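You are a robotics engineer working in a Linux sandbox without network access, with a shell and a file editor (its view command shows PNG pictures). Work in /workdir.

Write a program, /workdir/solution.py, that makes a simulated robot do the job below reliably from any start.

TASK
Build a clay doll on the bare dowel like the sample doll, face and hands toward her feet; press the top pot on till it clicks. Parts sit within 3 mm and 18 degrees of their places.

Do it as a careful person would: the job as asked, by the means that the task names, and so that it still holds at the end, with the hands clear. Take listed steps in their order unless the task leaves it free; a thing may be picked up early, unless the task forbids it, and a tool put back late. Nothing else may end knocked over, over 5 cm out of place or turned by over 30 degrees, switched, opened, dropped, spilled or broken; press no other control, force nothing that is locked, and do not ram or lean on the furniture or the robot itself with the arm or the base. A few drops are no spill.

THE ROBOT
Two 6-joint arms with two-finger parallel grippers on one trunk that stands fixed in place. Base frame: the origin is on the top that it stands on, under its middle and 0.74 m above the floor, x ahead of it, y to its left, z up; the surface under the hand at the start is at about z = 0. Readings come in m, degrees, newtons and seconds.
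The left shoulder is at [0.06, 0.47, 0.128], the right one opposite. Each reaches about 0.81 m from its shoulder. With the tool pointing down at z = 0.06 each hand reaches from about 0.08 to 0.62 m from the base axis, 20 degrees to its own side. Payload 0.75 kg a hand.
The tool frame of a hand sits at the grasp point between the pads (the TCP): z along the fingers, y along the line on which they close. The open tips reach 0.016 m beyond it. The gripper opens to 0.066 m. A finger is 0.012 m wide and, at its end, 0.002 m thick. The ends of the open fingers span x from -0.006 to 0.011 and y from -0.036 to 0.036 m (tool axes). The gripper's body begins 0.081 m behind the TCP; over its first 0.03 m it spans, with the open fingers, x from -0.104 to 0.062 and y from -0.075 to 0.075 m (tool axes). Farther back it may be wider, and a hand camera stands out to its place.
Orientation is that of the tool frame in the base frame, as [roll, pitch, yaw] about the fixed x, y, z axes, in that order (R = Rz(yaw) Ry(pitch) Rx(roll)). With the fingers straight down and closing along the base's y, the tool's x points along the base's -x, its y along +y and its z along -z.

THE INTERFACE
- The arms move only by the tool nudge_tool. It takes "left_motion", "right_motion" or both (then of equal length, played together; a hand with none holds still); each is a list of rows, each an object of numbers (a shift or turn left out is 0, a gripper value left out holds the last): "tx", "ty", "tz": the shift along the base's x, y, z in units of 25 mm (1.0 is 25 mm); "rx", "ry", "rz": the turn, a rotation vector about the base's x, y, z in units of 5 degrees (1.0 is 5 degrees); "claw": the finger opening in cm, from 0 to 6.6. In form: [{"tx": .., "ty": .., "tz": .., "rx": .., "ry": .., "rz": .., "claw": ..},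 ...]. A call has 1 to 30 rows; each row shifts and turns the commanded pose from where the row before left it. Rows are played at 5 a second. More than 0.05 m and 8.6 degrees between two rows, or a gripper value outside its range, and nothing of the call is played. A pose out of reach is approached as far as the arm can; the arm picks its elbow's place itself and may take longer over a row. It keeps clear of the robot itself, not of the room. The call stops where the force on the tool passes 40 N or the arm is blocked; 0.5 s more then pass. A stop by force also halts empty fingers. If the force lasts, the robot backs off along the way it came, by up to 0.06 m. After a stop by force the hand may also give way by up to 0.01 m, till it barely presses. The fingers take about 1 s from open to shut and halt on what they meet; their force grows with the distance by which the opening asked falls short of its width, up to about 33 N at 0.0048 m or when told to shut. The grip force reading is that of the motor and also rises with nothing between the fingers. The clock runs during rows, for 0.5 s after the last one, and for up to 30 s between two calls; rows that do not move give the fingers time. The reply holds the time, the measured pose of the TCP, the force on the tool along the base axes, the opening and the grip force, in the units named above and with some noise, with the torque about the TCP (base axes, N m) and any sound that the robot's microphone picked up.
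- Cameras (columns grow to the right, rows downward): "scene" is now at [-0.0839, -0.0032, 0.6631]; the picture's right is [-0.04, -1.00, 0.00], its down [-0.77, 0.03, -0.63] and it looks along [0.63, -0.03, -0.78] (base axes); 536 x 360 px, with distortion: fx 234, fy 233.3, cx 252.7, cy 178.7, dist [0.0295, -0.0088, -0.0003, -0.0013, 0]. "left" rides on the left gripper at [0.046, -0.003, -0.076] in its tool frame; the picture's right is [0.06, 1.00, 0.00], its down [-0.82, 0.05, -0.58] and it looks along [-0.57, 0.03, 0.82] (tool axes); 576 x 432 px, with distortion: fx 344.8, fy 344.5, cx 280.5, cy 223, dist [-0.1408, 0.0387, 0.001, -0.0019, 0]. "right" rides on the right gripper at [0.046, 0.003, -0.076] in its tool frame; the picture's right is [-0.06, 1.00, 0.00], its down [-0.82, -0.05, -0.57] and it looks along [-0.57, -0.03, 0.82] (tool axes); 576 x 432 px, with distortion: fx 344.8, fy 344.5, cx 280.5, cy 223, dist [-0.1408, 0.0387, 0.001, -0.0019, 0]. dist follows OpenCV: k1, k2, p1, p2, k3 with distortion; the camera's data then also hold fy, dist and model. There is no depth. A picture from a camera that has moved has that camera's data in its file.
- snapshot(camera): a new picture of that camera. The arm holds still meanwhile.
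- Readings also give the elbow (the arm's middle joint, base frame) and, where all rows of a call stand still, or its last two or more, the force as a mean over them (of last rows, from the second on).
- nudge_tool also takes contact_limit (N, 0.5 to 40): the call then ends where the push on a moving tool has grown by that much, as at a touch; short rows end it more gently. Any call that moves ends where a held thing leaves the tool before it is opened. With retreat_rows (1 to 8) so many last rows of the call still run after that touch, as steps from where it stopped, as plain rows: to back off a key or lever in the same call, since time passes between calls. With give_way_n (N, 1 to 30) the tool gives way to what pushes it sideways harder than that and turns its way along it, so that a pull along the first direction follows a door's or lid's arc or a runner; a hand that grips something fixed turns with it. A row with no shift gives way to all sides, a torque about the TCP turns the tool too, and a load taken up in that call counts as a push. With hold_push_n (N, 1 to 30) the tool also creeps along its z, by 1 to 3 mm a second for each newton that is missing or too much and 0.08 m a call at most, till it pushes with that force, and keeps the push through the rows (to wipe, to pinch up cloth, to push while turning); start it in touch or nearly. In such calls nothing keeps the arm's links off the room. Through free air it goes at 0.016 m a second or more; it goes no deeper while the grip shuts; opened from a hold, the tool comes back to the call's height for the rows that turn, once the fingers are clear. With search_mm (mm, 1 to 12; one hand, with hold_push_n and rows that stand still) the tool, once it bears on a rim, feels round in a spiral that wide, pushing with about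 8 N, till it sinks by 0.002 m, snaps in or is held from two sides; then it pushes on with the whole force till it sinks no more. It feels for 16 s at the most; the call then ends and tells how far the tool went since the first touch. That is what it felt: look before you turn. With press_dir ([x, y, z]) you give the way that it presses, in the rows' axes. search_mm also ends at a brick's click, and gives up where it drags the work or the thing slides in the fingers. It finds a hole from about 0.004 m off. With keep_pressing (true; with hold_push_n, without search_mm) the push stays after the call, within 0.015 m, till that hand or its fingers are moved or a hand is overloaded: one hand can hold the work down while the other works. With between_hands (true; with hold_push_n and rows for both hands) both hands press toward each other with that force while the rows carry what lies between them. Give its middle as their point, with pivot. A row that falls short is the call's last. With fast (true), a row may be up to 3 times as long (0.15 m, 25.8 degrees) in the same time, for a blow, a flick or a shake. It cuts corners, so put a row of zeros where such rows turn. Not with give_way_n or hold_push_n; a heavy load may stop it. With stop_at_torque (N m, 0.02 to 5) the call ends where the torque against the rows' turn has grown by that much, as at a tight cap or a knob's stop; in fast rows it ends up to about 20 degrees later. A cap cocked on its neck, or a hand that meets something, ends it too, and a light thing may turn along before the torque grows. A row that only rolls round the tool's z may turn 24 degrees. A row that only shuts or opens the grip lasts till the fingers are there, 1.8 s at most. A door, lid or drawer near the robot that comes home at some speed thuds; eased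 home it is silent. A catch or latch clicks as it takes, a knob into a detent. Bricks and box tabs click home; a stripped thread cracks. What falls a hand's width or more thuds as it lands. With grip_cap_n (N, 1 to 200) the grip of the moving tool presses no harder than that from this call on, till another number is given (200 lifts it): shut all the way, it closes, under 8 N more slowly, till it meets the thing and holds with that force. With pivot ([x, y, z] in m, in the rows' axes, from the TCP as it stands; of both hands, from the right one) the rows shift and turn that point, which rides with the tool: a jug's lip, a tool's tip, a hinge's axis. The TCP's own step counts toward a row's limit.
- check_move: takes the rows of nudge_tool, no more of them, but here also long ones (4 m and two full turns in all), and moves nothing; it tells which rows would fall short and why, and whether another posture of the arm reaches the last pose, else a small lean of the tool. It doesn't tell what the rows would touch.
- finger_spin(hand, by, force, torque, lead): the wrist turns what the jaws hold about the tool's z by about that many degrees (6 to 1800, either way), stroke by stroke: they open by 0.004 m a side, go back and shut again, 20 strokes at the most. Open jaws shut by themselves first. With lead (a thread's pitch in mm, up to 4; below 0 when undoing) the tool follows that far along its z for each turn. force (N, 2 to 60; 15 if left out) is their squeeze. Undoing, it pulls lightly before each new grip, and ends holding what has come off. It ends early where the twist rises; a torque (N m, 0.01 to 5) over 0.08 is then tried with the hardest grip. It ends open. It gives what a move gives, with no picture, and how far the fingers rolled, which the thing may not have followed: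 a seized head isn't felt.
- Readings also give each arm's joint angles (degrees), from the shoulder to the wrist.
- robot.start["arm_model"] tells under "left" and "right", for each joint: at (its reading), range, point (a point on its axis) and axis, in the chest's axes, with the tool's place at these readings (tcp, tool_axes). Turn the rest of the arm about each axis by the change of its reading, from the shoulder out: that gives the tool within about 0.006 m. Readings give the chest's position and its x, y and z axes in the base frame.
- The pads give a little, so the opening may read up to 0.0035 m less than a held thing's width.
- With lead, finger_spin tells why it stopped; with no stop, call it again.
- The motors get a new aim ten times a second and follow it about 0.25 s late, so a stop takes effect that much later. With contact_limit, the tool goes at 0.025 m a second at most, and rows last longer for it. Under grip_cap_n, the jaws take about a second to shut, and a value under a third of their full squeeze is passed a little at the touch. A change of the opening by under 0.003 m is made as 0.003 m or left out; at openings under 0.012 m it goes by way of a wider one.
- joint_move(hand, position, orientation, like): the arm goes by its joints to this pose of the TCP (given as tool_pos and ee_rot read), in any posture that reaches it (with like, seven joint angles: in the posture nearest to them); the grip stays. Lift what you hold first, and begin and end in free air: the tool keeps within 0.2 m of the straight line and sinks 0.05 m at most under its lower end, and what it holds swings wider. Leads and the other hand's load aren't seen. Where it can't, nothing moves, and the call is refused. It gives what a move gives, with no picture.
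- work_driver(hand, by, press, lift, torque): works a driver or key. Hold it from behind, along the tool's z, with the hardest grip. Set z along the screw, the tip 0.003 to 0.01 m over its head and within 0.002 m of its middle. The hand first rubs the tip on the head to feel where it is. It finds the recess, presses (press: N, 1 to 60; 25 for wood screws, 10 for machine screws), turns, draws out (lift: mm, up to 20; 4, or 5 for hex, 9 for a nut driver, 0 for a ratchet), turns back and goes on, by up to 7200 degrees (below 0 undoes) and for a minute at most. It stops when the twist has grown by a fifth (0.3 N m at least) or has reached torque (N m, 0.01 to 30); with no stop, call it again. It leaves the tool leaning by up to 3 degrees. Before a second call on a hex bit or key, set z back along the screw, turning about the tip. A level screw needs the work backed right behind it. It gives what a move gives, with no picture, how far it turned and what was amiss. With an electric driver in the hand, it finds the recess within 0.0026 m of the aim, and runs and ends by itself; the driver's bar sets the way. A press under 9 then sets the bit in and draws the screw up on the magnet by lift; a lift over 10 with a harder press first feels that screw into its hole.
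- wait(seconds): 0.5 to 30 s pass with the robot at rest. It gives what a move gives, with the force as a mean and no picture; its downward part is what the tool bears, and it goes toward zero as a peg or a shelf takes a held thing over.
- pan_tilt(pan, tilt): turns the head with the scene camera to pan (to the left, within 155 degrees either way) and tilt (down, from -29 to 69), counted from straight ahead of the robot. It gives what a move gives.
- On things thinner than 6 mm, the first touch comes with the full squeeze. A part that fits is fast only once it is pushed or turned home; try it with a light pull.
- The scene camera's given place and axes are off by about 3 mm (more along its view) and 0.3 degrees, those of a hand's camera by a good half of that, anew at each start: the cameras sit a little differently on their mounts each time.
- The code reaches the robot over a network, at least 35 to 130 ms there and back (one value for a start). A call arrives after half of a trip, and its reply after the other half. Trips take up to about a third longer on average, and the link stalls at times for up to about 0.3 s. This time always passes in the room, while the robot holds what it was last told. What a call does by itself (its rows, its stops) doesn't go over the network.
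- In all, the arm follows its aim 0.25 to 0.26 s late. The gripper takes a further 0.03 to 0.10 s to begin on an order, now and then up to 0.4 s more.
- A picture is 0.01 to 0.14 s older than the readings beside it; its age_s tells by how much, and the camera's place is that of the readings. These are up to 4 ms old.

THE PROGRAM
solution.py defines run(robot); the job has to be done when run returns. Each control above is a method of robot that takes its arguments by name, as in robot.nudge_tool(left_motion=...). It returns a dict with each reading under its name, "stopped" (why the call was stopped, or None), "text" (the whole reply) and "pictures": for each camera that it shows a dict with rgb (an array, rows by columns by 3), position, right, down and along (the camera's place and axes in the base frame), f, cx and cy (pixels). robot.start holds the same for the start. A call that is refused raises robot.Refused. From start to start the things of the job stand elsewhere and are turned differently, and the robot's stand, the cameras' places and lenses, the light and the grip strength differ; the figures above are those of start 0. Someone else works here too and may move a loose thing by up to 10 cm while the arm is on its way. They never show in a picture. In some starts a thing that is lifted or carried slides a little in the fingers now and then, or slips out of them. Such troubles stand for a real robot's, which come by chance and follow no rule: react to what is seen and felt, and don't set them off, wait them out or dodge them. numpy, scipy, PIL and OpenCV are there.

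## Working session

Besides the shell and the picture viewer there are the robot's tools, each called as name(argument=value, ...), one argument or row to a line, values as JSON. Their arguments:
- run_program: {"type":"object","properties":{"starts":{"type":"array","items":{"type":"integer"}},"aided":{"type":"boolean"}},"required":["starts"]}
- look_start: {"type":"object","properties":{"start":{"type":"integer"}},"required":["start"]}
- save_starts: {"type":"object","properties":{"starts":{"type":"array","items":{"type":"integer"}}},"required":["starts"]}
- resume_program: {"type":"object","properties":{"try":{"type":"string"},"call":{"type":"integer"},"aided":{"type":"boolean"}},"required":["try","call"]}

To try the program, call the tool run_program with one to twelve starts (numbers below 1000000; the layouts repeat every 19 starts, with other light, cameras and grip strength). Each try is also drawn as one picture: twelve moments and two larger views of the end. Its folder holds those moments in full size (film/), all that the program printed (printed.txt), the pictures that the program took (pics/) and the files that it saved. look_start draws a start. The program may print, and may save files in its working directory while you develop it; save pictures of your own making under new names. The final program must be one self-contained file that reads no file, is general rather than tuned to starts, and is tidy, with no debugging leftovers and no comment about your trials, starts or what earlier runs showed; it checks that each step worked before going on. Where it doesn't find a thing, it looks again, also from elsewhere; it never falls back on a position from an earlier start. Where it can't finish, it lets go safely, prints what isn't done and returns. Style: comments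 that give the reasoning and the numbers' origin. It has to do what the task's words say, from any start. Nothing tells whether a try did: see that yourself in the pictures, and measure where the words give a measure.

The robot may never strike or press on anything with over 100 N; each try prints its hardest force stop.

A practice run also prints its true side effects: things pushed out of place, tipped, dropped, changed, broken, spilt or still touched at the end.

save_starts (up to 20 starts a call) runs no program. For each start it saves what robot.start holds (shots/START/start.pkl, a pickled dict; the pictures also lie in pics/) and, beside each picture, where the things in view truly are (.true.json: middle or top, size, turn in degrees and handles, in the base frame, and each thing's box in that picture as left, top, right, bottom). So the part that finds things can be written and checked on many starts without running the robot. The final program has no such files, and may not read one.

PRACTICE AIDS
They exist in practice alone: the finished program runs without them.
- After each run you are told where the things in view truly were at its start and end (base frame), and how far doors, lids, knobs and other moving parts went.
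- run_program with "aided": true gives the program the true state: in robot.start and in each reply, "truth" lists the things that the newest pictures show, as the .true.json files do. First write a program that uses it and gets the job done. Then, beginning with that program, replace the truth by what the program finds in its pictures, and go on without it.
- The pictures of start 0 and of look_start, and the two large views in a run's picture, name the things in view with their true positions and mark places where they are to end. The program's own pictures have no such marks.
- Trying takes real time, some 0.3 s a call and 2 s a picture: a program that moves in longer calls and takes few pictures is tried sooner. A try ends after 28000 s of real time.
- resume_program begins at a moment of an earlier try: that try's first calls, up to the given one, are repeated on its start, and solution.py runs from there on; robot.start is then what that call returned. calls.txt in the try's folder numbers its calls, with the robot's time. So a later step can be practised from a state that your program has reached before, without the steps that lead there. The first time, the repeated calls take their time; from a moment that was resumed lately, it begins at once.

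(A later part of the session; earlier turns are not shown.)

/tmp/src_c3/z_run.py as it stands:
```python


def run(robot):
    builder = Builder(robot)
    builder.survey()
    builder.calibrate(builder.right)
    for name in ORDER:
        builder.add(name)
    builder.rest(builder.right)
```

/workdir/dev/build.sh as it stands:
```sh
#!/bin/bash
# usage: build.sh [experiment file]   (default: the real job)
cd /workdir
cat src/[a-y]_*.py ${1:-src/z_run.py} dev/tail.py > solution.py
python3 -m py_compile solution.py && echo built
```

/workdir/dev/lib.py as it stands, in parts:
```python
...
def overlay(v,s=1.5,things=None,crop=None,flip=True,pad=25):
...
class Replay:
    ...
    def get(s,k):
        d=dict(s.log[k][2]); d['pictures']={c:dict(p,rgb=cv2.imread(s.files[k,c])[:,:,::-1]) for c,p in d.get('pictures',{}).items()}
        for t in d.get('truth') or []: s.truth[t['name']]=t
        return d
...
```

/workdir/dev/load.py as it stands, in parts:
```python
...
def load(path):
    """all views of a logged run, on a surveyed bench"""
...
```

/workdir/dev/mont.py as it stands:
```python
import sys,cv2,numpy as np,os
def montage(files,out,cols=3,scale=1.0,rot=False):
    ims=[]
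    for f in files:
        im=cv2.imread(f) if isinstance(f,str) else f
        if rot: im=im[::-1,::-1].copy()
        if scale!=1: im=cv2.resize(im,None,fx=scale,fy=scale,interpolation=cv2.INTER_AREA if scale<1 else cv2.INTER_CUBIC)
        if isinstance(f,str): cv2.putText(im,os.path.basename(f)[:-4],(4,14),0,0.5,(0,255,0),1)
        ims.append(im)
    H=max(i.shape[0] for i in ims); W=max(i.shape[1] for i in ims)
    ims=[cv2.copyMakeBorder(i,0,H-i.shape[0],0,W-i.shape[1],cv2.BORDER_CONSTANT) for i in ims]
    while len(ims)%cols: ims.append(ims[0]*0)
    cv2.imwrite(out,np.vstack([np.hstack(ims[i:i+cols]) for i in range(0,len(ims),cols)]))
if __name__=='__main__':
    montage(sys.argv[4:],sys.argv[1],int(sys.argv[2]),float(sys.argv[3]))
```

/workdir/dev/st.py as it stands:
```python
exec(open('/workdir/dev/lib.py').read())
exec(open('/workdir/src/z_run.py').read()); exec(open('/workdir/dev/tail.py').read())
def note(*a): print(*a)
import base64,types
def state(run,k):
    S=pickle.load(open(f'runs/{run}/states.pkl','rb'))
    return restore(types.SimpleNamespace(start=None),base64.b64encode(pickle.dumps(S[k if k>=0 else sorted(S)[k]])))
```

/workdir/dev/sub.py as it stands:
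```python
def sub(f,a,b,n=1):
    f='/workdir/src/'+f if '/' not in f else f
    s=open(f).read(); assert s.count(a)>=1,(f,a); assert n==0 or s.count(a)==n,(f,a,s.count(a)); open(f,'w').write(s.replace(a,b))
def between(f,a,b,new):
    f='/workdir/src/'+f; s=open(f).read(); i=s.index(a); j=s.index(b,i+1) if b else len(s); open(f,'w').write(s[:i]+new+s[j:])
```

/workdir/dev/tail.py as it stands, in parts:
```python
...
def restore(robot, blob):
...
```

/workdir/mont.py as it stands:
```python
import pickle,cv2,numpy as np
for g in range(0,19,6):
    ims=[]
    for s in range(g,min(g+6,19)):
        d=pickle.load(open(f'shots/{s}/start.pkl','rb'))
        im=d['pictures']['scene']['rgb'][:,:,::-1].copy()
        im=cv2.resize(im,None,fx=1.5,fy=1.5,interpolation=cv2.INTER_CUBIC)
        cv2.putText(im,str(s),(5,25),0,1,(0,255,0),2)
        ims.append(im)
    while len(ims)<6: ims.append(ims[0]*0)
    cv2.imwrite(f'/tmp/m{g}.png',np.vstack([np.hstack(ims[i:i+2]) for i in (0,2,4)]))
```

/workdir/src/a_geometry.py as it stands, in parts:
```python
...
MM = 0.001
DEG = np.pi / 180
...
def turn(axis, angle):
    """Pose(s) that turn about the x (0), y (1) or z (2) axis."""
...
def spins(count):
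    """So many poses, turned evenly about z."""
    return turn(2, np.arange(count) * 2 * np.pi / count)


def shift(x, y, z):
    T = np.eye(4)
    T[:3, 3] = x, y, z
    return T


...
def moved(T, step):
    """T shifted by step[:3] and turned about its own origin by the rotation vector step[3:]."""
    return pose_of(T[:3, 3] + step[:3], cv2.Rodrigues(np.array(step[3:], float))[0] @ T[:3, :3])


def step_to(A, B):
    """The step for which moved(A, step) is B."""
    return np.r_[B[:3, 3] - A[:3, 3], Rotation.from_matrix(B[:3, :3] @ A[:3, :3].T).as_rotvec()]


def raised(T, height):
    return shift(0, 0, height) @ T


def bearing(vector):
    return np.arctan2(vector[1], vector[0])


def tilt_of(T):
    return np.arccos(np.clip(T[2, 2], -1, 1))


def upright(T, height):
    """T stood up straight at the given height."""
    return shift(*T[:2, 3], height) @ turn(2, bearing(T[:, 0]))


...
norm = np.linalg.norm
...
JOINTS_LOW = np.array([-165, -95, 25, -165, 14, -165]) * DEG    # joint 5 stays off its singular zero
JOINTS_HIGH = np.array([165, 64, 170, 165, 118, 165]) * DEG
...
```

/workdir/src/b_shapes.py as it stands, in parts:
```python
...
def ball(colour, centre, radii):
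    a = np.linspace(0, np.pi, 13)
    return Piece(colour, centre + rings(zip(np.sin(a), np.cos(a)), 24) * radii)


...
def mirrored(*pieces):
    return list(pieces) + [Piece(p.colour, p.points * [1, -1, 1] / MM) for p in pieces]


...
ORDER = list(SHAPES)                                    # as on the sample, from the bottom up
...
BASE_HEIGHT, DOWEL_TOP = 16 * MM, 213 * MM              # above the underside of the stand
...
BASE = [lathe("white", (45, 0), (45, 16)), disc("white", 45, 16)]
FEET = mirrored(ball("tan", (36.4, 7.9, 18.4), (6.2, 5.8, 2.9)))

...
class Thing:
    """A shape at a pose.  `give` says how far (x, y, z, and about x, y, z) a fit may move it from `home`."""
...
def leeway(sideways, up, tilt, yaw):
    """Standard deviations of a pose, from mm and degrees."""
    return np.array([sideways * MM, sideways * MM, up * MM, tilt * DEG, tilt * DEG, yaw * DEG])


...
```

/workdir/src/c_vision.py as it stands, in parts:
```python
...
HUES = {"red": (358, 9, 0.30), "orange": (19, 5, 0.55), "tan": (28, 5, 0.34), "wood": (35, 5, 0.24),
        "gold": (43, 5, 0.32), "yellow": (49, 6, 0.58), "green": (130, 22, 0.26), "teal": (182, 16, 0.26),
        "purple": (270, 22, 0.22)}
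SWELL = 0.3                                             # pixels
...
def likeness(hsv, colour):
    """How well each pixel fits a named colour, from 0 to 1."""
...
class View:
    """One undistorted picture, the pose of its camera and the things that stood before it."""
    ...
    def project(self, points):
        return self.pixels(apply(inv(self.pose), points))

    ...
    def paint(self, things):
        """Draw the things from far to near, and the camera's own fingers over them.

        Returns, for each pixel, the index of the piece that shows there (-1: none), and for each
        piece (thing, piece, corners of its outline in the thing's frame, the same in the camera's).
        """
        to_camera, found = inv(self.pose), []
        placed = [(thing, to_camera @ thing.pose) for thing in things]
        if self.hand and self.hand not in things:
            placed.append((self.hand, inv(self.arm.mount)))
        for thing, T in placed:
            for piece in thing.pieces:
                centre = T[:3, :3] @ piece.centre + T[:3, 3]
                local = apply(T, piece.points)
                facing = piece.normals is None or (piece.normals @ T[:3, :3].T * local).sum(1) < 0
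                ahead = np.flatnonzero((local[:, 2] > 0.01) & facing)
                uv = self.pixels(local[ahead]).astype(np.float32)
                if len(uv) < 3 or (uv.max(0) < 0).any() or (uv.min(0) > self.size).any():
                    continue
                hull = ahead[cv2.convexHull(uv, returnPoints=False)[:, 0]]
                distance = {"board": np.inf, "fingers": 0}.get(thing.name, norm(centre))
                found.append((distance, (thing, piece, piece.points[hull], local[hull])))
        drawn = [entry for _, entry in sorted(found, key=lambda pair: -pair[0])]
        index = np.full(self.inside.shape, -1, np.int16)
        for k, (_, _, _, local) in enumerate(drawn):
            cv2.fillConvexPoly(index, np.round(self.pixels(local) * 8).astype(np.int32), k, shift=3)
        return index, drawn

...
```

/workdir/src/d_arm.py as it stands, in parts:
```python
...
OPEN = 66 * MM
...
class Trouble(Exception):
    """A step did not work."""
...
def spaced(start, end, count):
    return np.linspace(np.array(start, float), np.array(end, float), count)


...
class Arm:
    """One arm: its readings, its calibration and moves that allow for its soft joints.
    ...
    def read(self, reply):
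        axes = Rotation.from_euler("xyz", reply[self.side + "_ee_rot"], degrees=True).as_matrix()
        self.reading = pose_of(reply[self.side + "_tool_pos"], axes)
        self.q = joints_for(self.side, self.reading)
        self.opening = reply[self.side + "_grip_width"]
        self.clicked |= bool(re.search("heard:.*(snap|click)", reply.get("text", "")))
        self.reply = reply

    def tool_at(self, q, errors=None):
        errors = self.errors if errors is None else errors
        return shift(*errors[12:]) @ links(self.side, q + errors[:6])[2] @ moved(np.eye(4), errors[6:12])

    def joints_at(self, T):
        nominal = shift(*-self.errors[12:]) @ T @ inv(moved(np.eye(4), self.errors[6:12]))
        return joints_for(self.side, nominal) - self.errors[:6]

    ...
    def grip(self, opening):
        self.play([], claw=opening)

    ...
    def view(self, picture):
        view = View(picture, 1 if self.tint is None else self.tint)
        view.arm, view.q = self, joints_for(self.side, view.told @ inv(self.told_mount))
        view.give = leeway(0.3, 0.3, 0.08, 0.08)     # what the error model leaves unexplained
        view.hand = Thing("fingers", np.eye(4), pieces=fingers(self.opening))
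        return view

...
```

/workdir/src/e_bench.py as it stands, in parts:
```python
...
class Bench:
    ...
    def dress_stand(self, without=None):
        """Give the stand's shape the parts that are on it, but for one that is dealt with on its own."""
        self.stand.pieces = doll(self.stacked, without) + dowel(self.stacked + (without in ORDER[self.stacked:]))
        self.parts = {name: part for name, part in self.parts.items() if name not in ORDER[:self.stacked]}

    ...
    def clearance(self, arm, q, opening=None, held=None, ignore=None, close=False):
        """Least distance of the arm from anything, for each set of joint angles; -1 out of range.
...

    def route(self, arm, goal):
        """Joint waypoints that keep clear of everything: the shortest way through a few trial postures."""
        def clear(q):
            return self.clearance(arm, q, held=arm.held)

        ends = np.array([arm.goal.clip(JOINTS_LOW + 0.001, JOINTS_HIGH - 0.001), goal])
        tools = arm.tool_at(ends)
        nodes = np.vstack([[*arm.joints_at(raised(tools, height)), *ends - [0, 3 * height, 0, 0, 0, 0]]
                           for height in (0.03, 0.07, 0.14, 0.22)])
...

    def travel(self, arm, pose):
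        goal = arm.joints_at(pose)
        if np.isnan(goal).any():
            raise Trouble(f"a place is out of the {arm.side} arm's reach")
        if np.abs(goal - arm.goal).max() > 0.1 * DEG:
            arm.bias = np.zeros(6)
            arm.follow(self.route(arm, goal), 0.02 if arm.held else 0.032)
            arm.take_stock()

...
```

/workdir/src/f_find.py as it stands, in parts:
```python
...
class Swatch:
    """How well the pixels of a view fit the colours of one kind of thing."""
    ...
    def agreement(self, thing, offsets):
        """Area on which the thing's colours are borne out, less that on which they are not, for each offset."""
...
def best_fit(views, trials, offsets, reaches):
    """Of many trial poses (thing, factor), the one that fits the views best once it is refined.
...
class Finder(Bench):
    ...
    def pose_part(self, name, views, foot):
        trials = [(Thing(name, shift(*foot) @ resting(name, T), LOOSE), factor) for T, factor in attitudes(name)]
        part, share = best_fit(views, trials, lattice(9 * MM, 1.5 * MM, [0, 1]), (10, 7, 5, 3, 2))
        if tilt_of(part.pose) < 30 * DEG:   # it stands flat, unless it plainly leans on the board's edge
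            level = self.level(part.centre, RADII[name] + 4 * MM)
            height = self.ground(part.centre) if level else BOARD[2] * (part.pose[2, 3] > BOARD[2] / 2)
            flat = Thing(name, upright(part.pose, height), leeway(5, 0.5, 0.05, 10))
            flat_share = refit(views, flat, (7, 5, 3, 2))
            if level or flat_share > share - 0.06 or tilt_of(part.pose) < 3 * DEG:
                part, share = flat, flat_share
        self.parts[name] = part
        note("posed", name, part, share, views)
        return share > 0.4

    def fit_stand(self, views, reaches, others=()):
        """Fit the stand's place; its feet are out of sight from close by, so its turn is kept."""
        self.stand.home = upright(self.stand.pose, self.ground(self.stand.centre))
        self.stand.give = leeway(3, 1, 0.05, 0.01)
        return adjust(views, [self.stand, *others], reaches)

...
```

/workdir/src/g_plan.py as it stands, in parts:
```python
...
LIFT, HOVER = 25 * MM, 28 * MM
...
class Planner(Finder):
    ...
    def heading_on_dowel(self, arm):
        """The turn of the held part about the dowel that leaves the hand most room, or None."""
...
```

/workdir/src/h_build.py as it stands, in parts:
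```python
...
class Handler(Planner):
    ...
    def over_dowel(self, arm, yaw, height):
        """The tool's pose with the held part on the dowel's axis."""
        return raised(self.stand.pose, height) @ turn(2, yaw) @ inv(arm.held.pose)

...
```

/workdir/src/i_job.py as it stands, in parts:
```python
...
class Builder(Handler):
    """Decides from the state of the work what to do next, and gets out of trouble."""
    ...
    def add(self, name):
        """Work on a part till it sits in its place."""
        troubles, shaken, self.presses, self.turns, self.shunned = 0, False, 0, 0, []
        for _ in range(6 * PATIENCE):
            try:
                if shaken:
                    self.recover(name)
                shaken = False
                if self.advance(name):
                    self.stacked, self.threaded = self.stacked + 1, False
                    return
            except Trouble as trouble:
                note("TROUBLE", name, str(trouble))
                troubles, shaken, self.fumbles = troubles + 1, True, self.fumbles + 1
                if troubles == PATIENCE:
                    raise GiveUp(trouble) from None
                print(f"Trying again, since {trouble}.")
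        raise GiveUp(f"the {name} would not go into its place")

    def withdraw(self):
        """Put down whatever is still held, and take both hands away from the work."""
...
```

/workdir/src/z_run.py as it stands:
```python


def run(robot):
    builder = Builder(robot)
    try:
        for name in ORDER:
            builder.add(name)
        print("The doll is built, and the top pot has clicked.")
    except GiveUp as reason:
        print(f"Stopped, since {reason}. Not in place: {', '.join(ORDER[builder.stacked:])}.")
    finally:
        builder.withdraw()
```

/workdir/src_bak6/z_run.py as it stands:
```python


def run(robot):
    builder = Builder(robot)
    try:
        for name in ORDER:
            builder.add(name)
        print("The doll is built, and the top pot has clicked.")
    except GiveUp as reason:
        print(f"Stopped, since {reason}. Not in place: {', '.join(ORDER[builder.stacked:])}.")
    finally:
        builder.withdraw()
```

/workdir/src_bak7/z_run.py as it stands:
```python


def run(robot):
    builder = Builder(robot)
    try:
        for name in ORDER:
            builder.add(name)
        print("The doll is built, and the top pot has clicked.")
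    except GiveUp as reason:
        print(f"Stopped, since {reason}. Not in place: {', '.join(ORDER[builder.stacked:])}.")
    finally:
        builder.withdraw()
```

```bash
cd /workdir && cat > dev/t_carry.py <<'E'
exec(open('dev/st.py').read())
def note(*a): pass
rows=[]
for run in sorted(glob.glob('runs/03[45]_start*')):
    S=pickle.load(open(run+'/states.pkl','rb')); L=[l.split() for l in open(run+'/notes.txt')]
    want=False
    for w in L:
        if w[1]=='gripped': want=True
        if w[1]=='held' and want:
            want=False; k=int(w[0]); b=restore(types.SimpleNamespace(start=None),base64.b64encode(pickle.dumps(S[k])))
            arm=next(a for a in b.arms if a.held); yaw=b.heading_on_dowel(arm)
            if yaw is None: continue
            t=time.time(); way=b.route(arm,arm.joints_at(b.over_dowel(arm,yaw,DOWEL_TOP+HOVER))); t=time.time()-t
            q=np.vstack([spaced(a,c,20) for a,c in zip([arm.goal,*way],way)]); P=arm.tool_at(q)@arm.held.pose
            rows.append((np.arccos(P[:,2,2].clip(-1,1)).max()/DEG,P[:,2,3].max()*1000,norm(np.diff(q,axis=0),axis=1).sum(),len(way),t,run[5:],arm.held.name))
A=np.array([r[:5] for r in rows]); print(len(A)); print(np.percentile(A,[25,50,75,90,100],axis=0))
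for r in sorted(rows)[-8:]: print(np.round(r[:5],1),r[5:])
E
python3 dev/t_carry.py
```

```text
131
[[ 12.87 250.12   2.01   2.     0.09]
 [ 15.71 251.39   2.51   2.     0.12]
 [ 27.05 284.33   3.62   2.     0.19]
 [ 49.02 298.97   4.27   3.     0.35]
 [ 80.15 391.53   5.38   4.     3.2 ]]
[ 54.9 249.5   4.2   3.    0.4] ('035_start103', 'skirt')
[ 56.9 349.6   4.7   2.    0.5] ('035_start108', 'skirt')
[ 57.4 349.4   5.2   4.    0.7] ('035_start111', 'skirt')
[ 61.3 258.9   4.4   3.    0.2] ('035_start103', 'bodice')
[ 61.6 350.5   5.    2.    0.8] ('035_start104', 'skirt')
[ 66.1 334.4   5.2   2.    0.8] ('034_start73', 'skirt')
[ 80.1 292.9   5.4   4.    0.6] ('034_start54', 'skirt')
[ 80.1 285.9   4.6   2.    0.1] ('035_start107', 'skirt')
```

```bash
cd /workdir && python3 - <<'E'
import sys; sys.path.insert(0,'dev')
from sub import *
between('e_bench.py','''    def route(self, arm, goal):''','''    def travel(self, arm, pose):''','''    def detours(self, arm, ends, spread):
        """Trial postures for a way between two others: above both, near the straight lines, and at random."""
        tools = arm.tool_at(ends)
        step = step_to(*tools)
        other_way_round = np.r_[step[:3], step[3:] * (1 - 2 * np.pi / (norm(step[3:]) + 1e-6))]
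        line = np.array([moved(tools[0], k / 8 * way) for way in (step, other_way_round) for k in range(9)])
        marks = np.vstack([np.repeat(tools, 35, 0), line, line, line])
        scatter = spread * np.array([0.05, 0.05, 0.08, 0.3, 0.3, 0.3])
        poses = [moved(T, self.random.normal([0, 0, 0.14, 0, 0, 0], scatter)) for T in marks]
        between = ends[0] + self.random.random((40, 1)) * (ends[1] - ends[0])
        nodes = [arm.joints_at(np.array(poses)), between + self.random.normal(0, 0.3 * spread, (40, 6))]
        for height in np.array([0.06, 0.14, 0.28, 0.44]) * spread if spread < 1 else []:
            nodes += [arm.joints_at(raised(line[:-1], height)), ends - [0, 3 * height, 0, 0, 0, 0]]
        return np.vstack(nodes)

    def route(self, arm, goal):
        """Joint waypoints that keep clear of everything: the shortest way through a few trial postures.

        A way counts as longer the more it tips a held part, which has most hold when it is upright.
        """
        def clear(q):
            return self.clearance(arm, q, held=arm.held)

        ends = np.array([arm.goal.clip(JOINTS_LOW + 0.001, JOINTS_HIGH - 0.001), goal])
        nodes, wide = np.zeros((0, 6)), 0.02 if arm.calibrated else 0.04
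        for spread, margin in ((0.5, wide), (1, wide), (1, wide / 2), (1.5, wide / 2), (1, wide / 4)):
            nodes = np.vstack([nodes, self.detours(arm, ends, spread)])
            margins = np.minimum(margin, clear(ends) - 2 * MM)
            every = np.vstack([ends, nodes[clear(nodes) > margin]])
            length = norm((every[:, None] - every) * [1, 1, 0.8, 0.3, 0.4, 0.15], axis=-1) + 0.02
            cost, passed = length.copy(), set()
            if arm.held:
                tipped = 1 - (arm.tool_at((every[:, None] + every) / 2) @ arm.held.pose)[..., 2, 2]
                cost *= 1 + 20 * np.maximum(tipped, (tipped.diagonal()[:, None] + tipped.diagonal()) / 2)
            for _ in range(1000):
                totals, before = dijkstra(cost, indices=1, return_predecessors=True)
                if not np.isfinite(totals[0]):
                    break
                path = [0]
                while path[-1] != 1:
                    path.append(before[path[-1]])
                for a, b in set(zip(path, path[1:])) - passed:
                    q = spaced(every[a], every[b], int(length[a, b] / 0.025) + 3)
                    way = np.linspace(0, length[a, b], len(q))
                    # Close to either end the margin need not be wider than it is at that end.
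                    need = np.minimum(margins[0] + 0.1 * way if a == 0 else margin,
                                      margins[1] + 0.1 * way[::-1] if b == 1 else margin)
                    if (clear(q) < np.minimum(need, margin)).any():
                        cost[a, b] = cost[b, a] = np.inf
                        break
                    passed.add((a, b))
                else:
                    return list(every[path[1:]])
        raise Trouble(f"no free way for the {arm.side} arm")

''')
E
python3 dev/t_carry.py
```

```text
131
[[  2.3  250.39   1.96   2.     0.05]
 [  3.49 252.99   2.53   3.     0.07]
 [  4.7  273.3    3.84   4.     0.1 ]
 [  8.24 357.55   4.71   5.     0.19]
 [ 26.73 414.59   5.99   8.     4.59]]
[ 13.1 252.5   1.    3.    0.1] ('035_start102', 'skirt')
[ 13.1 334.7   5.    5.    0.1] ('035_start108', 'skirt')
[ 15.1 252.1   2.8   3.    0.1] ('034_start90', 'large pot')
[ 16.6 250.4   2.5   3.    0.1] ('035_start109', 'large pot')
[ 17.8 249.2   4.    3.    0. ] ('035_start100', 'skirt')
[ 20.6 268.5   3.8   4.    0.1] ('035_start111', 'frill')
[ 20.7 267.9   3.7   3.    0.1] ('034_start54', 'frill')
[ 26.7 250.9   4.    4.    4.6] ('035_start103', 'large pot')
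```

```bash
cd /workdir && python3 - <<'E'
import sys; sys.path.insert(0,'dev')
from sub import *
sub('e_bench.py','''        for height in np.array([0.06, 0.14, 0.28, 0.44]) * spread if spread < 1 else []:
            nodes += [arm.joints_at(raised(line[:-1], height)), ends - [0, 3 * height, 0, 0, 0, 0]]
''','''        for height in np.array([0.03, 0.07, 0.14, 0.22]) * self.random.uniform(0.8, 1.2):
            nodes += [arm.joints_at(raised(line[:-1], height)), ends - [0, 3 * height, 0, 0, 0, 0]]
''')
sub('f_find.py','''        if tilt_of(part.pose) < 30 * DEG:   # it stands flat, unless it plainly leans on the board's edge
''','''        if tilt_of(part.pose) < 30 * DEG:   # it stands flat, unless it plainly leans, most likely on the board's edge
''')
sub('f_find.py','''            if level or flat_share > share - 0.06 or tilt_of(part.pose) < 3 * DEG:
''','''            if flat_share > share - (0.25 if level else 0.06) or (tilt_of(part.pose) < 3 * DEG and flat_share > 0.4):
''')
sub('i_job.py','''            except Trouble as trouble:
''','''            except (Trouble, ValueError) as trouble:    # the latter from a fit or a plan that has broken down
''')
E
cat > dev/exp_drop.py <<'E'

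def run(robot):
    builder = Builder(robot)
    rng = np.random.default_rng(int(abs(robot.start['right_tool_pos'][0]) * 1e6 + robot.start['pictures']['scene']['rgb'].sum()) % 100000)
    todo = set(rng.choice(ORDER, 3, replace=False))
    plain = Arm.follow
    def follow(arm, waypoints, pace=0.03):
        if arm.held and arm.held.name in todo:
            todo.remove(arm.held.name)
            path = np.vstack([spaced(a, b, 10)[1:] for a, b in zip([arm.goal, *waypoints], waypoints)])
            plain(arm, list(path[:max(2, int(len(path) * rng.uniform(0.15, 1)))]), pace)
            note('DROP', arm.held.name, (arm.tool @ arm.held.pose)[:3, 3] / MM, arm.lean / DEG)
            print('drop', arm.held.name, np.round((arm.tool @ arm.held.pose)[:3, 3] / MM))
            arm.grip(min(OPEN, arm.opening + 0.012)); arm.grip(0)
            raise Trouble('it was dropped')
        plain(arm, waypoints, pace)
    Arm.follow = follow
    try:
        for name in ORDER:
            builder.add(name)
        print("The doll is built, and the top pot has clicked.")
    except GiveUp as reason:
        print(f"Stopped, since {reason}. Not in place: {', '.join(ORDER[builder.stacked:])}.")
    finally:
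        builder.withdraw()
E
grep -v stock runs/035_start109/notes.txt | grep -B12 -A8 TROUBLE; grep -v stock runs/035_start110/notes.txt | grep -B6 -A8 TROUBLE; dev/build.sh dev/exp_drop.py
```

```text
22 calibrated right [91.9 84.1 80.4 88.6 50.9 82.9 88.4 57.0 77.9] [0.2 0.1 0.3 0.5 -1.7 -1.6]
26 feet stand 0.00 [288.9 -16.8 7.9] tilt 0.0 yaw -140 moved [-0.1 -0.1 0.0 0.0 -0.0 3.0]
30 feet stand 0.00 [287.3 -15.5 9.0] tilt 0.0 yaw 79 moved [-0.0 -0.0 -0.1 -0.0 0.0 -1.5]
34 feet stand 0.00 [287.3 -15.8 9.2] tilt 0.0 yaw -93 moved [-0.1 -0.2 -0.1 0.0 -0.0 2.1]
34 TROUBLE skirt the stand and its feet could not be made out
43 feet stand 0.93 [287.9 -15.8 8.6] tilt 0.0 yaw 0 moved [0.1 -0.0 -0.0 0.0 0.0 -0.5]
48 posed skirt 0.82 [462.8 -233.2 0.5] tilt 0.0 yaw -3 moved [0.5 -0.2 0.5 0.0 0.0 -0.0]
48 chose skirt right 35.00 137.43
52 near skirt 0.82 [463.7 -233.6 0.0] tilt 0.0 yaw -2 moved [0.8 -0.4 -0.4 -0.0 -0.0 0.6]
54 near skirt 0.74 [463.7 -233.8 -0.3] tilt 0.0 yaw -2 moved [0.8 -0.6 -0.7 0.0 0.0 0.4]
59 at skirt [-1.3 1.1 -0.4 0.1 0.1 0.1]
60 gripped skirt 55.90
62 fits skirt 0.53 [54.4 62.1 62.1] [1.4 0.2 -0.8 0.1 2.7 0.1]
124 rel frill [-0.1 -0.2 0.7 -0.9 -0.4 10.0]
129 posed bodice 0.79 [346.3 -183.9 9.2] tilt 0.0 yaw -160 moved [0.5 -0.2 0.2 0.0 0.0 -0.0]
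129 chose bodice right 50.00 -69.82
132 near bodice 0.77 [346.0 -182.9 9.8] tilt 0.0 yaw -160 moved [-0.3 1.0 0.6 0.0 0.0 0.1]
134 near bodice 0.75 [346.5 -183.5 9.4] tilt 0.0 yaw -160 moved [0.2 0.4 0.2 0.0 0.0 -0.2]
141 at bodice [1.3 -7.1 -2.4 -2.2 -0.5 -0.4]
141 TROUBLE bodice the hand did not get to the bodice
151 posed bodice 0.79 [346.5 -183.8 9.1] tilt 0.0 yaw -160 moved [-0.4 0.2 0.1 -0.0 -0.0 0.1]
151 chose bodice right 60.00 -69.60
155 near bodice 0.74 [346.3 -183.7 9.5] tilt 0.0 yaw -160 moved [-0.2 0.0 0.4 0.0 0.0 0.1]
157 near bodice 0.71 [346.2 -183.4 9.6] tilt 0.0 yaw -160 moved [-0.4 0.4 0.5 -0.0 0.0 -0.3]
162 at bodice [-0.1 0.2 -0.6 -0.1 0.2 -0.3]
163 gripped bodice 40.70
165 fits bodice 0.70 [72.2 69.4 71.1] [-0.1 -0.0 0.1 0.1 -0.0 0.1]
165 held bodice 0.70 [347.0 -183.7 33.2] tilt 0.5 yaw -161 moved [-0.8 -0.0 0.2 0.2 0.0 0.4]
built
```

```bash
cd /workdir && cat dev/n.sh; dev/n.sh 035_start109 'n0[2-4]*feet*' 4 0.5 8; python3 - <<'E'
import pickle, numpy as np
L=pickle.load(open('runs/035_start110/log.pkl','rb'))
for k in range(131,144):
    n,a,d=L[k]
    rows=a.get('right_motion',[])
    print(k,n,len(rows), np.round(25*np.sum([[r.get(c,0) for c in('tx','ty','tz')] for r in rows],0),1) if rows else '', d.get('right_tool_pos'), d.get('right_joint angles'), d.get('right_contact_force'), d.get('stopped'), d['text'].split('head pan')[-1][20:200] if n!='snapshot' else '')
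E
```

```text
#!/bin/bash
# n.sh run pattern [cols] [scale]: montage of the note pictures
rm -f /tmp/a.png; cd /workdir; python3 dev/mont.py /tmp/a.png ${3:-4} ${4:-0.7} $(ls runs/$1/n*.jpg | grep -E "$2" | head -${5:-16})
131 nudge_tool 7 [-5.1 -1.6 -2.3] [0.3321, -0.1614, 0.0974] [61.3, 30.0, 0.0, 80.0, -27.0, 96.7, 131.2] [-3.0, -8.3, 0.3] None 
132 snapshot 0  None None None None 
133 nudge_tool 4 [ -2.3  -3.  -28.5] [0.3316, -0.1619, 0.072] [61.4, 32.1, 0.0, 81.7, -27.1, 93.8, 133.0] [1.8, 0.4, 3.3] None 
134 snapshot 0  None None None None 
135 check_move 1 [ 10.1 -24.3 -34.2] None None None None h
136 nudge_tool 8 [  9.8 -15.  -13.6] [0.3371, -0.1736, 0.0535] [60.1, 32.2, 0.0, 85.5, -27.5, 89.5, 134.2] [2.2, 3.8, -0.1] None 
137 nudge_tool 5 [  3.5  -9.1 -11.7] [0.3405, -0.1825, 0.0433] [59.2, 32.2, 0.0, 87.7, -28.0, 87.4, 134.6] [1.0, 3.2, 0.7] None 
138 nudge_tool 3 [  0.4  -4.8 -12.1] [0.3417, -0.1882, 0.0345] [58.7, 32.9, 0.0, 88.7, -28.3, 86.5, 135.3] [0.3, 1.0, 3.4] None 
139 nudge_tool 2 [ 1.  -1.6  1.5] [0.3424, -0.1907, 0.0337] [58.7, 33.2, 0.0, 88.7, -28.8, 86.9, 135.5] [-1.2, -0.9, 1.8] None 
140 nudge_tool 2 [ 1.1 -1.5  1.5] [0.3438, -0.1917, 0.0338] [58.7, 33.2, 0.0, 88.9, -29.3, 86.8, 135.5] [1.1, 2.5, 0.9] None 
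141 nudge_tool 2 [ 0.3 -1.4  1.2] [0.3429, -0.1935, 0.0352] [58.7, 33.2, 0.0, 88.9, -29.4, 87.5, 135.5] [-0.7, 1.7, 0.1] None 
142 nudge_tool 4 [0. 0. 0.] [0.3433, -0.1937, 0.0353] [58.7, 33.2, 0.0, 88.9, -29.6, 87.5, 135.5] [-0.1, -1.0, 0.0] None 
143 nudge_tool 9 [ 1.4  0.7 65.2] [0.3437, -0.1939, 0.0903] [58.6, 28.8, 0.0, 85.2, -29.7, 95.4, 131.0] [-0.6, 1.5, -4.8] None Traceback (most recent call last):
  File "/workdir/dev/mont.py", line 15, in <module>
    montage(sys.argv[4:],sys.argv[1],int(sys.argv[2]),float(sys.argv[3]))
    ~~~~~~~^^^^^^^^^^^^^^^^^^^^^^^^^^^^^^^^^^^^^^^^^^^^^^^^^^^^^^^^^^^^^^
  File "/workdir/dev/mont.py", line 10, in montage
    H=max(i.shape[0] for i in ims); W=max(i.shape[1] for i in ims)
ValueError: max() iterable argument is empty
```

View /tmp/a.png

```text
The path /tmp/a.png does not exist. Please provide a valid path.
```

```bash
cd /workdir && dev/n.sh 035_start109 'n0[234].*feet' 4 0.5 8; python3 - <<'E'
exec(open('dev/st.py').read())
L=pickle.load(open('runs/035_start110/log.pkl','rb'))
print(L[135][2]['text'])
b=state('035_start110',134); a=b.right; part=b.parts['bodice']
print('q',a.q/DEG,'goal',a.goal/DEG,'errors',a.errors[:6]/DEG, 'bias',a.bias/DEG)
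print('reading',a.reading[:3,3]*1000,'command',a.command[:3,3]*1000)
p=a.command[:3,3].copy()
for k in range(136,142):
    p+=0.025*np.sum([[r.get(c,0) for c in('tx','ty','tz')] for r in L[k][1]['right_motion']],0)
    print(k,p*1000,(np.array(L[k][2]['right_tool_pos'])-p)*1000, L[k][2]['right_ee_rot'], L[k][2]['right_torque'])
E
```

```text
every row is in reach
q [ 61.38  32.16  81.72 -27.12  93.78 133.09] goal [ 61.51  32.58  80.99 -27.08  94.13 133.27] errors [ 0.31  0.13 -0.05 -1.67  0.66  3.34] bias [0. 0. 0. 0. 0. 0.]
reading [ 331.6 -161.9   72. ] command [ 330.88 -158.31   76.15]
136 [ 340.65 -173.3    62.59] [-3.55 -0.3  -9.09] [-176.9, 37.8, 113.9] [-0.07, 0.15, -0.02]
137 [ 344.13 -182.38   50.88] [-3.63 -0.12 -7.58] [-176.8, 38.0, 113.9] [-0.04, 0.11, -0.02]
138 [ 344.53 -187.17   38.81] [-2.83 -1.03 -4.31] [-176.5, 38.6, 113.6] [-0.11, 0.16, -0.02]
139 [ 345.56 -188.74   40.27] [-3.16 -1.96 -6.57] [-176.3, 39.4, 113.6] [0.07, 0.05, -0.01]
140 [ 346.69 -190.27   41.78] [-2.89 -1.43 -7.98] [-176.5, 39.9, 113.7] [0.1, 0.05, 0.01]
141 [ 347.   -191.71   43.02] [-4.1  -1.79 -7.82] [-176.0, 40.4, 113.8] [0.08, 0.07, -0.02]
```

View /tmp/a.png

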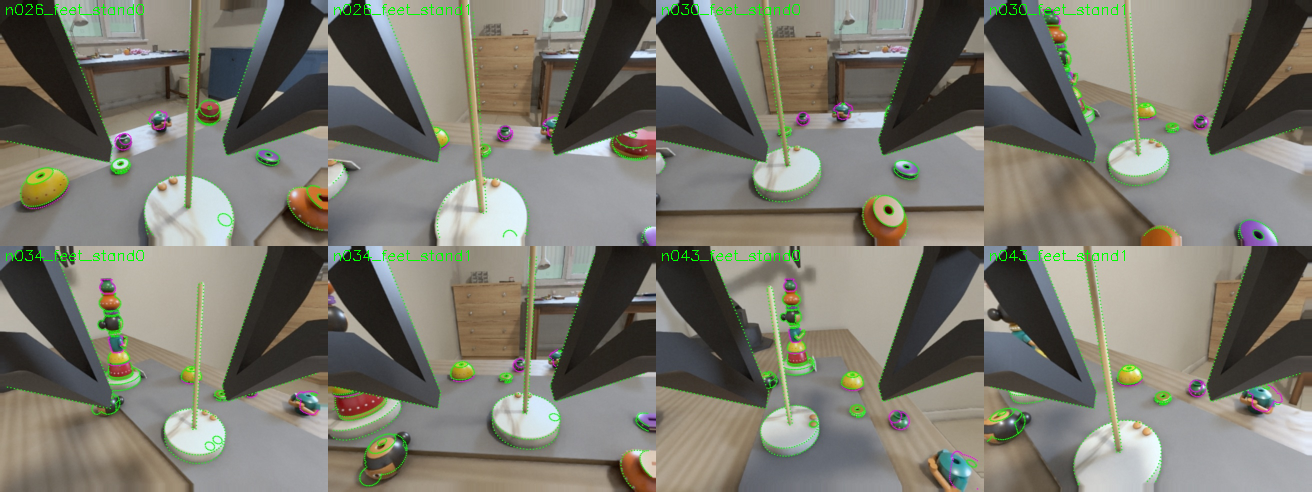

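```bash
cd /workdir && cat > dev/t_col.py <<'E'
exec(open('dev/lib.py').read())
import collections
out=collections.defaultdict(list)
for run in sorted(glob.glob('runs/03[3-9]_start*')):
    if not os.path.exists(run+'/dump.pkl'): continue
    r=Replay(run); D=pickle.load(open(run+'/dump.pkl','rb')); n_feet=0
    for k,what,name,pose,home,vs,_ in D:
        if what not in('posed','feet','placed'): continue
        if what=='feet':
            n_feet+=1
            if n_feet>4: continue
            pose=shift(*pose[:3,3])@turn(2,0 if abs(bearing(pose[:,0]))>.1 else bearing(pose[:,0]))
        if name=='head' and '106' in run: continue
        for kk,side,tint,P,things in vs:
            if side is None: continue
            v=View(r.get(kk)['pictures'][side],tint); v.told=P
            t=Thing('feet',pose,pieces=FEET) if what=='feet' else Thing(name,pose)
            oth=[Thing(n,p) for n,p in things if n=='stand']
            if what=='feet':
                st=next((p for n,p in things if n=='stand')); c=sum(1 for e in D if e[1]=='placed' and e[0]<=k and e[2]=='skirt')
                if c: continue
                oth=[]
            index,drawn=v.paint([t]+(oth if what=='placed' else []))
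            for col in {p.colour for p in t.pieces}:
                m=np.isin(index,[j for j,d in enumerate(drawn) if d[0] is t and d[1].colour==col])&v.inside
                m=cv2.erode(np.uint8(m),np.ones((3,3),np.uint8))>0
                if col!='black': m&=v.hsv[...,2]>0.35
                if m.sum()<25: continue
                h=(v.hsv[m][:,0]+60)%360-60
                out[('feet' if what=='feet' else name,col)].append((likeness(v.hsv,col)[m].mean(),np.median(h),np.median(v.hsv[m][:,1]),np.median(v.hsv[m][:,2]),run[5:],kk))
pickle.dump(dict(out),open('/tmp/col.pkl','wb'))
for key,rows in sorted(out.items()):
    A=np.array([r[:4] for r in rows]); p=np.percentile(A,[2,50,98],axis=0)
    print('%-22s n%4d like %.2f %.2f %.2f | hue %4.0f %4.0f %4.0f | sat %.2f %.2f %.2f | val %.2f %.2f %.2f'%(' '.join(key),len(A),*p.T.ravel()), HUES.get(key[1],''))
for r in sorted(out['feet','tan'])[:8]: print(np.round(r[:4],2),r[4:])
E
python3 dev/t_col.py
```

```text
bodice black           n  85 like 0.00 0.51 0.91 | hue   35  176  187 | sat 0.12 0.55 0.93 | val 0.09 0.44 1.34 
bodice tan             n 444 like 0.48 0.90 0.97 | hue   27   29   33 | sat 0.47 0.56 0.62 | val 0.79 1.38 1.74 (28, 5, 0.34)
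bodice teal            n 448 like 0.33 0.79 0.95 | hue   73  182  188 | sat 0.44 0.58 0.66 | val 0.55 0.80 1.23 (182, 16, 0.26)
feet tan               n  62 like 0.28 0.82 0.97 | hue   28   30   36 | sat 0.28 0.51 0.58 | val 1.02 1.60 1.89 (28, 5, 0.34)
frill black            n  46 like 0.00 0.32 0.66 | hue   36   43   47 | sat 0.72 0.97 0.98 | val 0.30 0.57 1.05 
frill green            n  66 like 0.02 0.55 0.85 | hue   67  106  130 | sat 0.47 0.56 0.65 | val 0.37 0.56 0.76 (130, 22, 0.26)
frill yellow           n  90 like 0.58 0.85 0.92 | hue   45   48   53 | sat 0.71 0.80 0.87 | val 1.00 1.49 1.81 (49, 6, 0.58)
head black             n 383 like 0.25 0.55 0.83 | hue   23   31   44 | sat 0.05 0.08 0.17 | val 0.29 0.42 0.56 
head tan               n 383 like 0.03 0.78 0.92 | hue   27   29  275 | sat 0.51 0.59 0.65 | val 0.66 1.12 1.80 (28, 5, 0.34)
large pot black        n  81 like 0.00 0.02 0.62 | hue   12   20   35 | sat 0.36 0.82 0.97 | val 0.36 0.83 1.64 
large pot orange       n 130 like 0.48 0.76 0.90 | hue   18   21   24 | sat 0.59 0.77 0.83 | val 0.82 1.42 1.85 (19, 5, 0.55)
necklace black         n  99 like 0.00 0.02 0.68 | hue   33   38   41 | sat 0.33 0.40 0.91 | val 0.29 0.85 1.40 
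necklace gold          n 105 like 0.12 0.79 0.95 | hue   38   41   66 | sat 0.40 0.60 0.69 | val 0.97 1.18 1.76 (43, 5, 0.32)
necklace white         n  84 like 0.17 0.62 0.88 | hue   34   46  207 | sat 0.04 0.07 0.18 | val 0.76 1.34 1.74 
pad black              n  67 like 0.00 0.36 0.92 | hue   31  271  278 | sat 0.25 0.60 0.81 | val 0.13 0.52 1.49 
pad purple             n 105 like 0.80 0.91 0.98 | hue  267  272  275 | sat 0.38 0.57 0.66 | val 0.73 1.07 1.46 (270, 22, 0.22)
skirt black            n  53 like 0.01 0.52 0.79 | hue   -3   -1    7 | sat 0.70 0.93 0.97 | val 0.21 0.42 0.88 
skirt gold             n  93 like 0.01 0.53 0.93 | hue   28   38   42 | sat 0.37 0.63 0.78 | val 0.46 0.96 1.48 (43, 5, 0.32)
skirt red              n  98 like 0.80 0.92 0.97 | hue   -3   -1    1 | sat 0.56 0.71 0.79 | val 0.77 1.18 1.54 (358, 9, 0.3)
small pot black        n   3 like 0.00 0.00 0.00 | hue   21   21   23 | sat 0.80 0.84 0.92 | val 1.26 1.32 1.54 
small pot green        n  85 like 0.00 0.83 0.91 | hue   19  138  142 | sat 0.45 0.56 0.82 | val 0.54 0.88 1.10 (130, 22, 0.26)
[ 0.26 38.35  0.41  1.55] ('035_start110', 24)
[ 0.27 35.7   0.39  1.4 ] ('033_start12', 31)
[ 0.3  35.5   0.4   1.66] ('033_start12', 33)
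[ 0.36 34.7   0.4   1.54] ('033_start12', 29)
[ 0.38 35.8   0.46  1.22] ('033_start12', 27)
[ 0.39 30.32  0.24  1.68] ('033_start6', 26)
[ 0.39 35.09  0.42  1.5 ] ('035_start107', 27)
[ 0.42 32.06  0.39  1.76] ('035_start109', 26)
```

```bash
cd /workdir && python3 - <<'E'
import sys; sys.path.insert(0,'dev')
from sub import *
sub('b_shapes.py','FEET = mirrored(ball("tan",','FEET = mirrored(ball("warm",')
sub('c_vision.py','''        "purple": (270, 22, 0.22)}''','''        "purple": (270, 22, 0.22), "warm": (32, 10, 0.26)}        # "warm" only has to stand out from white''')
E
cat > dev/t_feet.py <<'E'
exec(open('dev/st.py').read())
def note(*a): pass
res=[]
for run in sorted(glob.glob('runs/03[3-5]_start*')):
    r=Replay(run); D=pickle.load(open(run+'/dump.pkl','rb')); S=pickle.load(open(run+'/states.pkl','rb'))
    F=[e for e in D if e[1]=='feet']
    for k,what,name,pose,home,vs,_ in F[:3]+F[-1:]:
        b=restore(types.SimpleNamespace(start=None),base64.b64encode(pickle.dumps(S[k]))); views=[]
        b.stand.pose=dict(vs[0][4])['stand']
        for kk,side,tint,P,things in vs:
            v=getattr(b,side).view(r.get(kk)['pictures'][side]); v.things=b.things; views.append(v)
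        stand=b.stand; b.dress_stand(); b.fit_stand(views,(8,4,2))
        stand.pieces=[p for p in stand.pieces if p not in FEET]
        trials=[(Thing("feet", stand.pose @ T, leeway(0.3, 0.5, 0.05, 10), FEET), 0.85 + 0.15 * T[0, 0]) for T in spins(45)]
        feet,share=best_fit(views,trials,np.zeros((1,3)),(7,5,3,2))
        res.append((share,bearing(feet.pose[:,0])/DEG,bearing(pose[:,0])/DEG,run[5:],k))
print(len(res))
for x in res:
    if x[0]<0.6 or abs(x[1]-x[2])>2: print(np.round(x[:3],2),x[3:])
E
python3 dev/t_feet.py; dev/build.sh dev/exp_drop.py
```

```text
builtTraceback (most recent call last):
  File "/workdir/dev/t_feet.py", line 11, in <module>
    v=getattr(b,side).view(r.get(kk)['pictures'][side]); v.things=b.things; views.append(v)
  File "<string>", line 54, in _view2
NameError: name 'REC' is not defined
```

```bash
cd /workdir && echo 'Arm.view=_view' >> dev/st.py && python3 dev/t_feet.py
```

```text
89
[  0.     8.59 -54.3 ] ('033_start12', 27)
[ 0.87 -0.01 93.29] ('033_start12', 31)
[  1.    12.56 -39.58] ('033_start6', 26)
[  1.     0.05 -54.92] ('034_start90', 26)
[ 1.    0.23 23.  ] ('035_start102', 30)
[1.   0.95 3.94] ('035_start105', 26)
[ 1.    3.89 -3.26] ('035_start107', 27)
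[   0.   -117.49 -140.22] ('035_start109', 26)
[ 1.    1.58 79.23] ('035_start109', 30)
[   0.   -105.36  -93.16] ('035_start109', 34)
```

```bash
cd /workdir && cat > /tmp/t4.py <<'E'
exec(open('dev/st.py').read())
def note(*a): pass
ims=[]
for run,K in (('035_start109',26),('035_start109',34),('033_start6',26),('033_start12',27)):
    run='runs/'+run
    r=Replay(run); D=pickle.load(open(run+'/dump.pkl','rb')); S=pickle.load(open(run+'/states.pkl','rb'))
    for k,what,name,pose,home,vs,_ in [e for e in D if e[1]=='feet' and e[0]==K]:
        b=restore(types.SimpleNamespace(start=None),base64.b64encode(pickle.dumps(S[k]))); views=[]
        b.stand.pose=dict(vs[0][4])['stand']
        for kk,side,tint,P,things in vs:
            v=getattr(b,side).view(r.get(kk)['pictures'][side]); v.things=b.things; views.append(v)
        stand=b.stand; b.dress_stand(); print(run,K,b.fit_stand(views,(8,4,2))[stand],stand.pose[:3,3]*1000,bearing(stand.pose[:,0])/DEG)
        stand.pieces=[p for p in stand.pieces if p not in FEET]
        trials=[(Thing("feet", stand.pose @ T, leeway(0.3, 0.5, 0.05, 10), FEET), 0.85 + 0.15 * T[0, 0]) for T in spins(45)]
        sw=[Swatch(v,trials[0][0]) for v in views]
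        print(np.round([[s.agreement(t,np.zeros((1,3)))[0]*1e6 for t,_ in trials[-4:]+trials[:5]] for s in sw]))
        feet,share=best_fit(views,trials,np.zeros((1,3)),(7,5,3,2))
        for v in views:
            u=v.project(stand.pose[None,:3,3]+[0,0,.016])[0].astype(int); c=(slice(max(0,u[1]-75)*2,(u[1]+75)*2),slice(max(0,u[0]-100)*2,(u[0]+100)*2))
            ims+=[cv2.resize(x[c][::-1,::-1],(320,240)) for x in (overlay(v,2,flip=False),cv2.resize(np.uint8(np.dstack([likeness(v.hsv,'warm')*255]*3)),None,fx=2,fy=2))]
cv2.imwrite('/tmp/a.png',np.vstack([np.hstack(ims[i:i+4]) for i in range(0,len(ims),4)]))
E
python3 /tmp/t4.py
```

```text
runs/035_start109 26 0.7155425219920366 [287.36 -15.3    8.78] 0.7422047853315468
[[-2. -2. -3. -2. -1. -1. -0.  0.  0.]
 [-1.  0. -2. -2.  1. -1. -4. -2. -2.]]
runs/035_start109 34 0.7464788732373339 [287.34 -15.6    9.23] 0.7422084599560179
[[-1. -0. -2. -2.  2. -4. -3.  1. -3.]
 [-6. -4. -6. -5. -1. -4. -6. -3. -6.]]
runs/033_start6 26 0.4619718309846142 [336.32  29.31   6.95] 0.42368823011565904
[[-2. -1. -2. -2.  1. -3. -3.  1. -2.]
 [-1. -1. -1. -2.  0. -1. -4.  2.  1.]]
runs/033_start12 27 0.7493036211678292 [193.01 -68.17   8.84] 0.5944595392639498
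[[ -4.  -3.  -1.  -1.  -0.   0. -16. -31. -39.]
 [ -2.  -2.  -2.  -2.   0.  -1.  -2.  -1.  -2.]]
```

View /tmp/a.png

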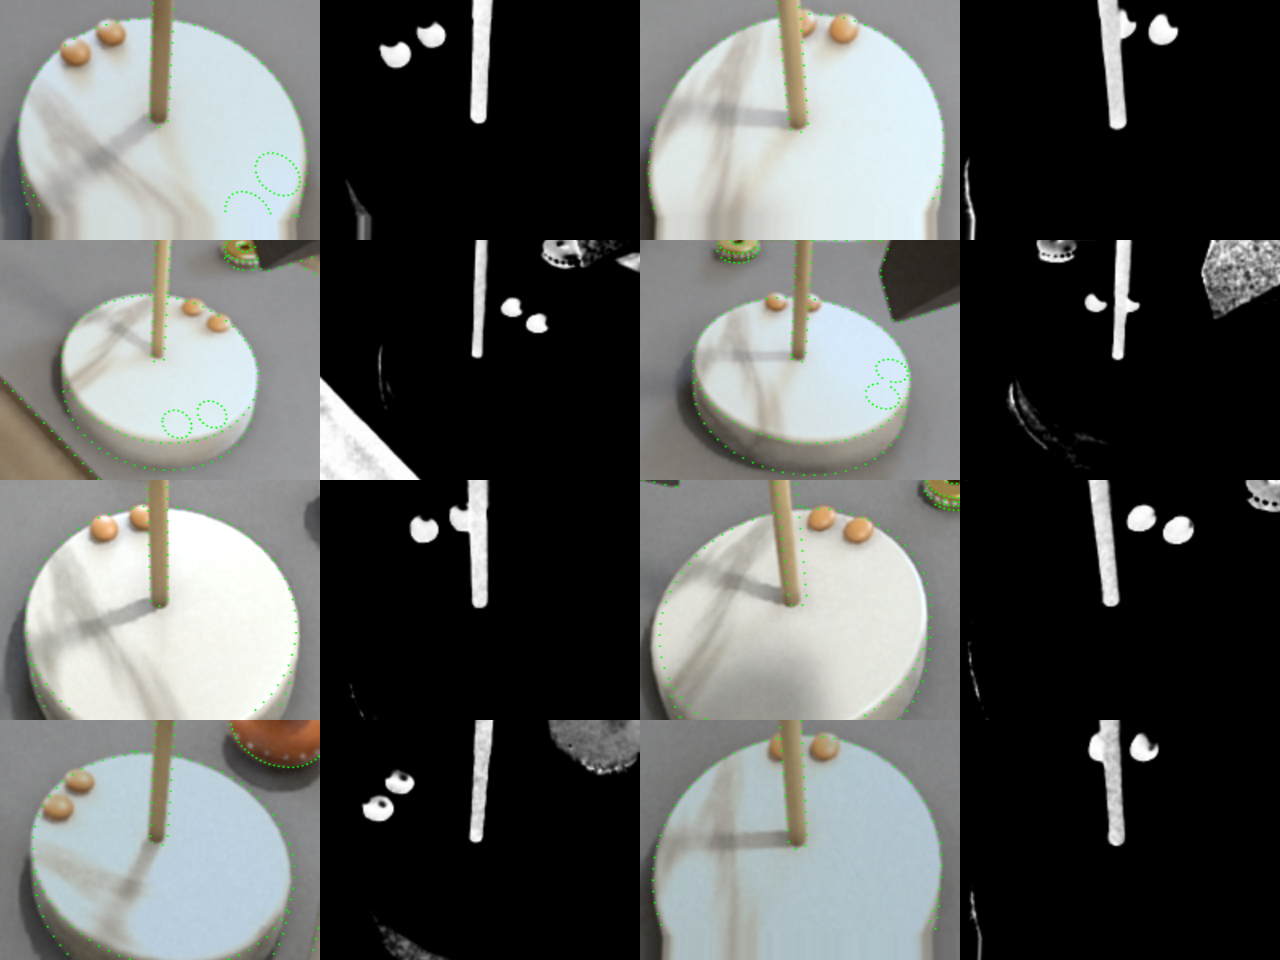

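```bash
cd /workdir && python3 - <<'E'
import sys; sys.path.insert(0,'dev')
from sub import *
sub('c_vision.py','''                distance = {"board": np.inf, "fingers": 0}.get(thing.name, norm(centre))
''','''                behind = 40 * MM * (piece in BASE)      # a base lies under its feet, even those on its far side
                distance = {"board": np.inf, "fingers": 0}.get(thing.name, norm(centre) + behind)
''')
E
sed -i 's/x\[0\]<0.6 or abs(x\[1\]-x\[2\])>2/x[0]<0.7 or abs(x[1]-x[2])>2.5/' dev/t_feet.py; python3 dev/t_feet.py; dev/build.sh dev/exp_drop.py
```

```text
89
[  0.75   0.92 -54.3 ] ('033_start12', 27)
[ 0.93 -0.16 93.29] ('033_start12', 31)
[  0.86   0.13 -39.58] ('033_start6', 26)
[  0.84   0.09 -54.92] ('034_start90', 26)
[ 0.95  0.09 23.  ] ('035_start102', 30)
[0.99 0.63 3.94] ('035_start105', 26)
[ 0.77  0.62 -3.26] ('035_start107', 27)
[   0.94    0.35 -140.22] ('035_start109', 26)
[ 0.98 -0.02 79.23] ('035_start109', 30)
[  0.94   0.24 -93.16] ('035_start109', 34)
built
```

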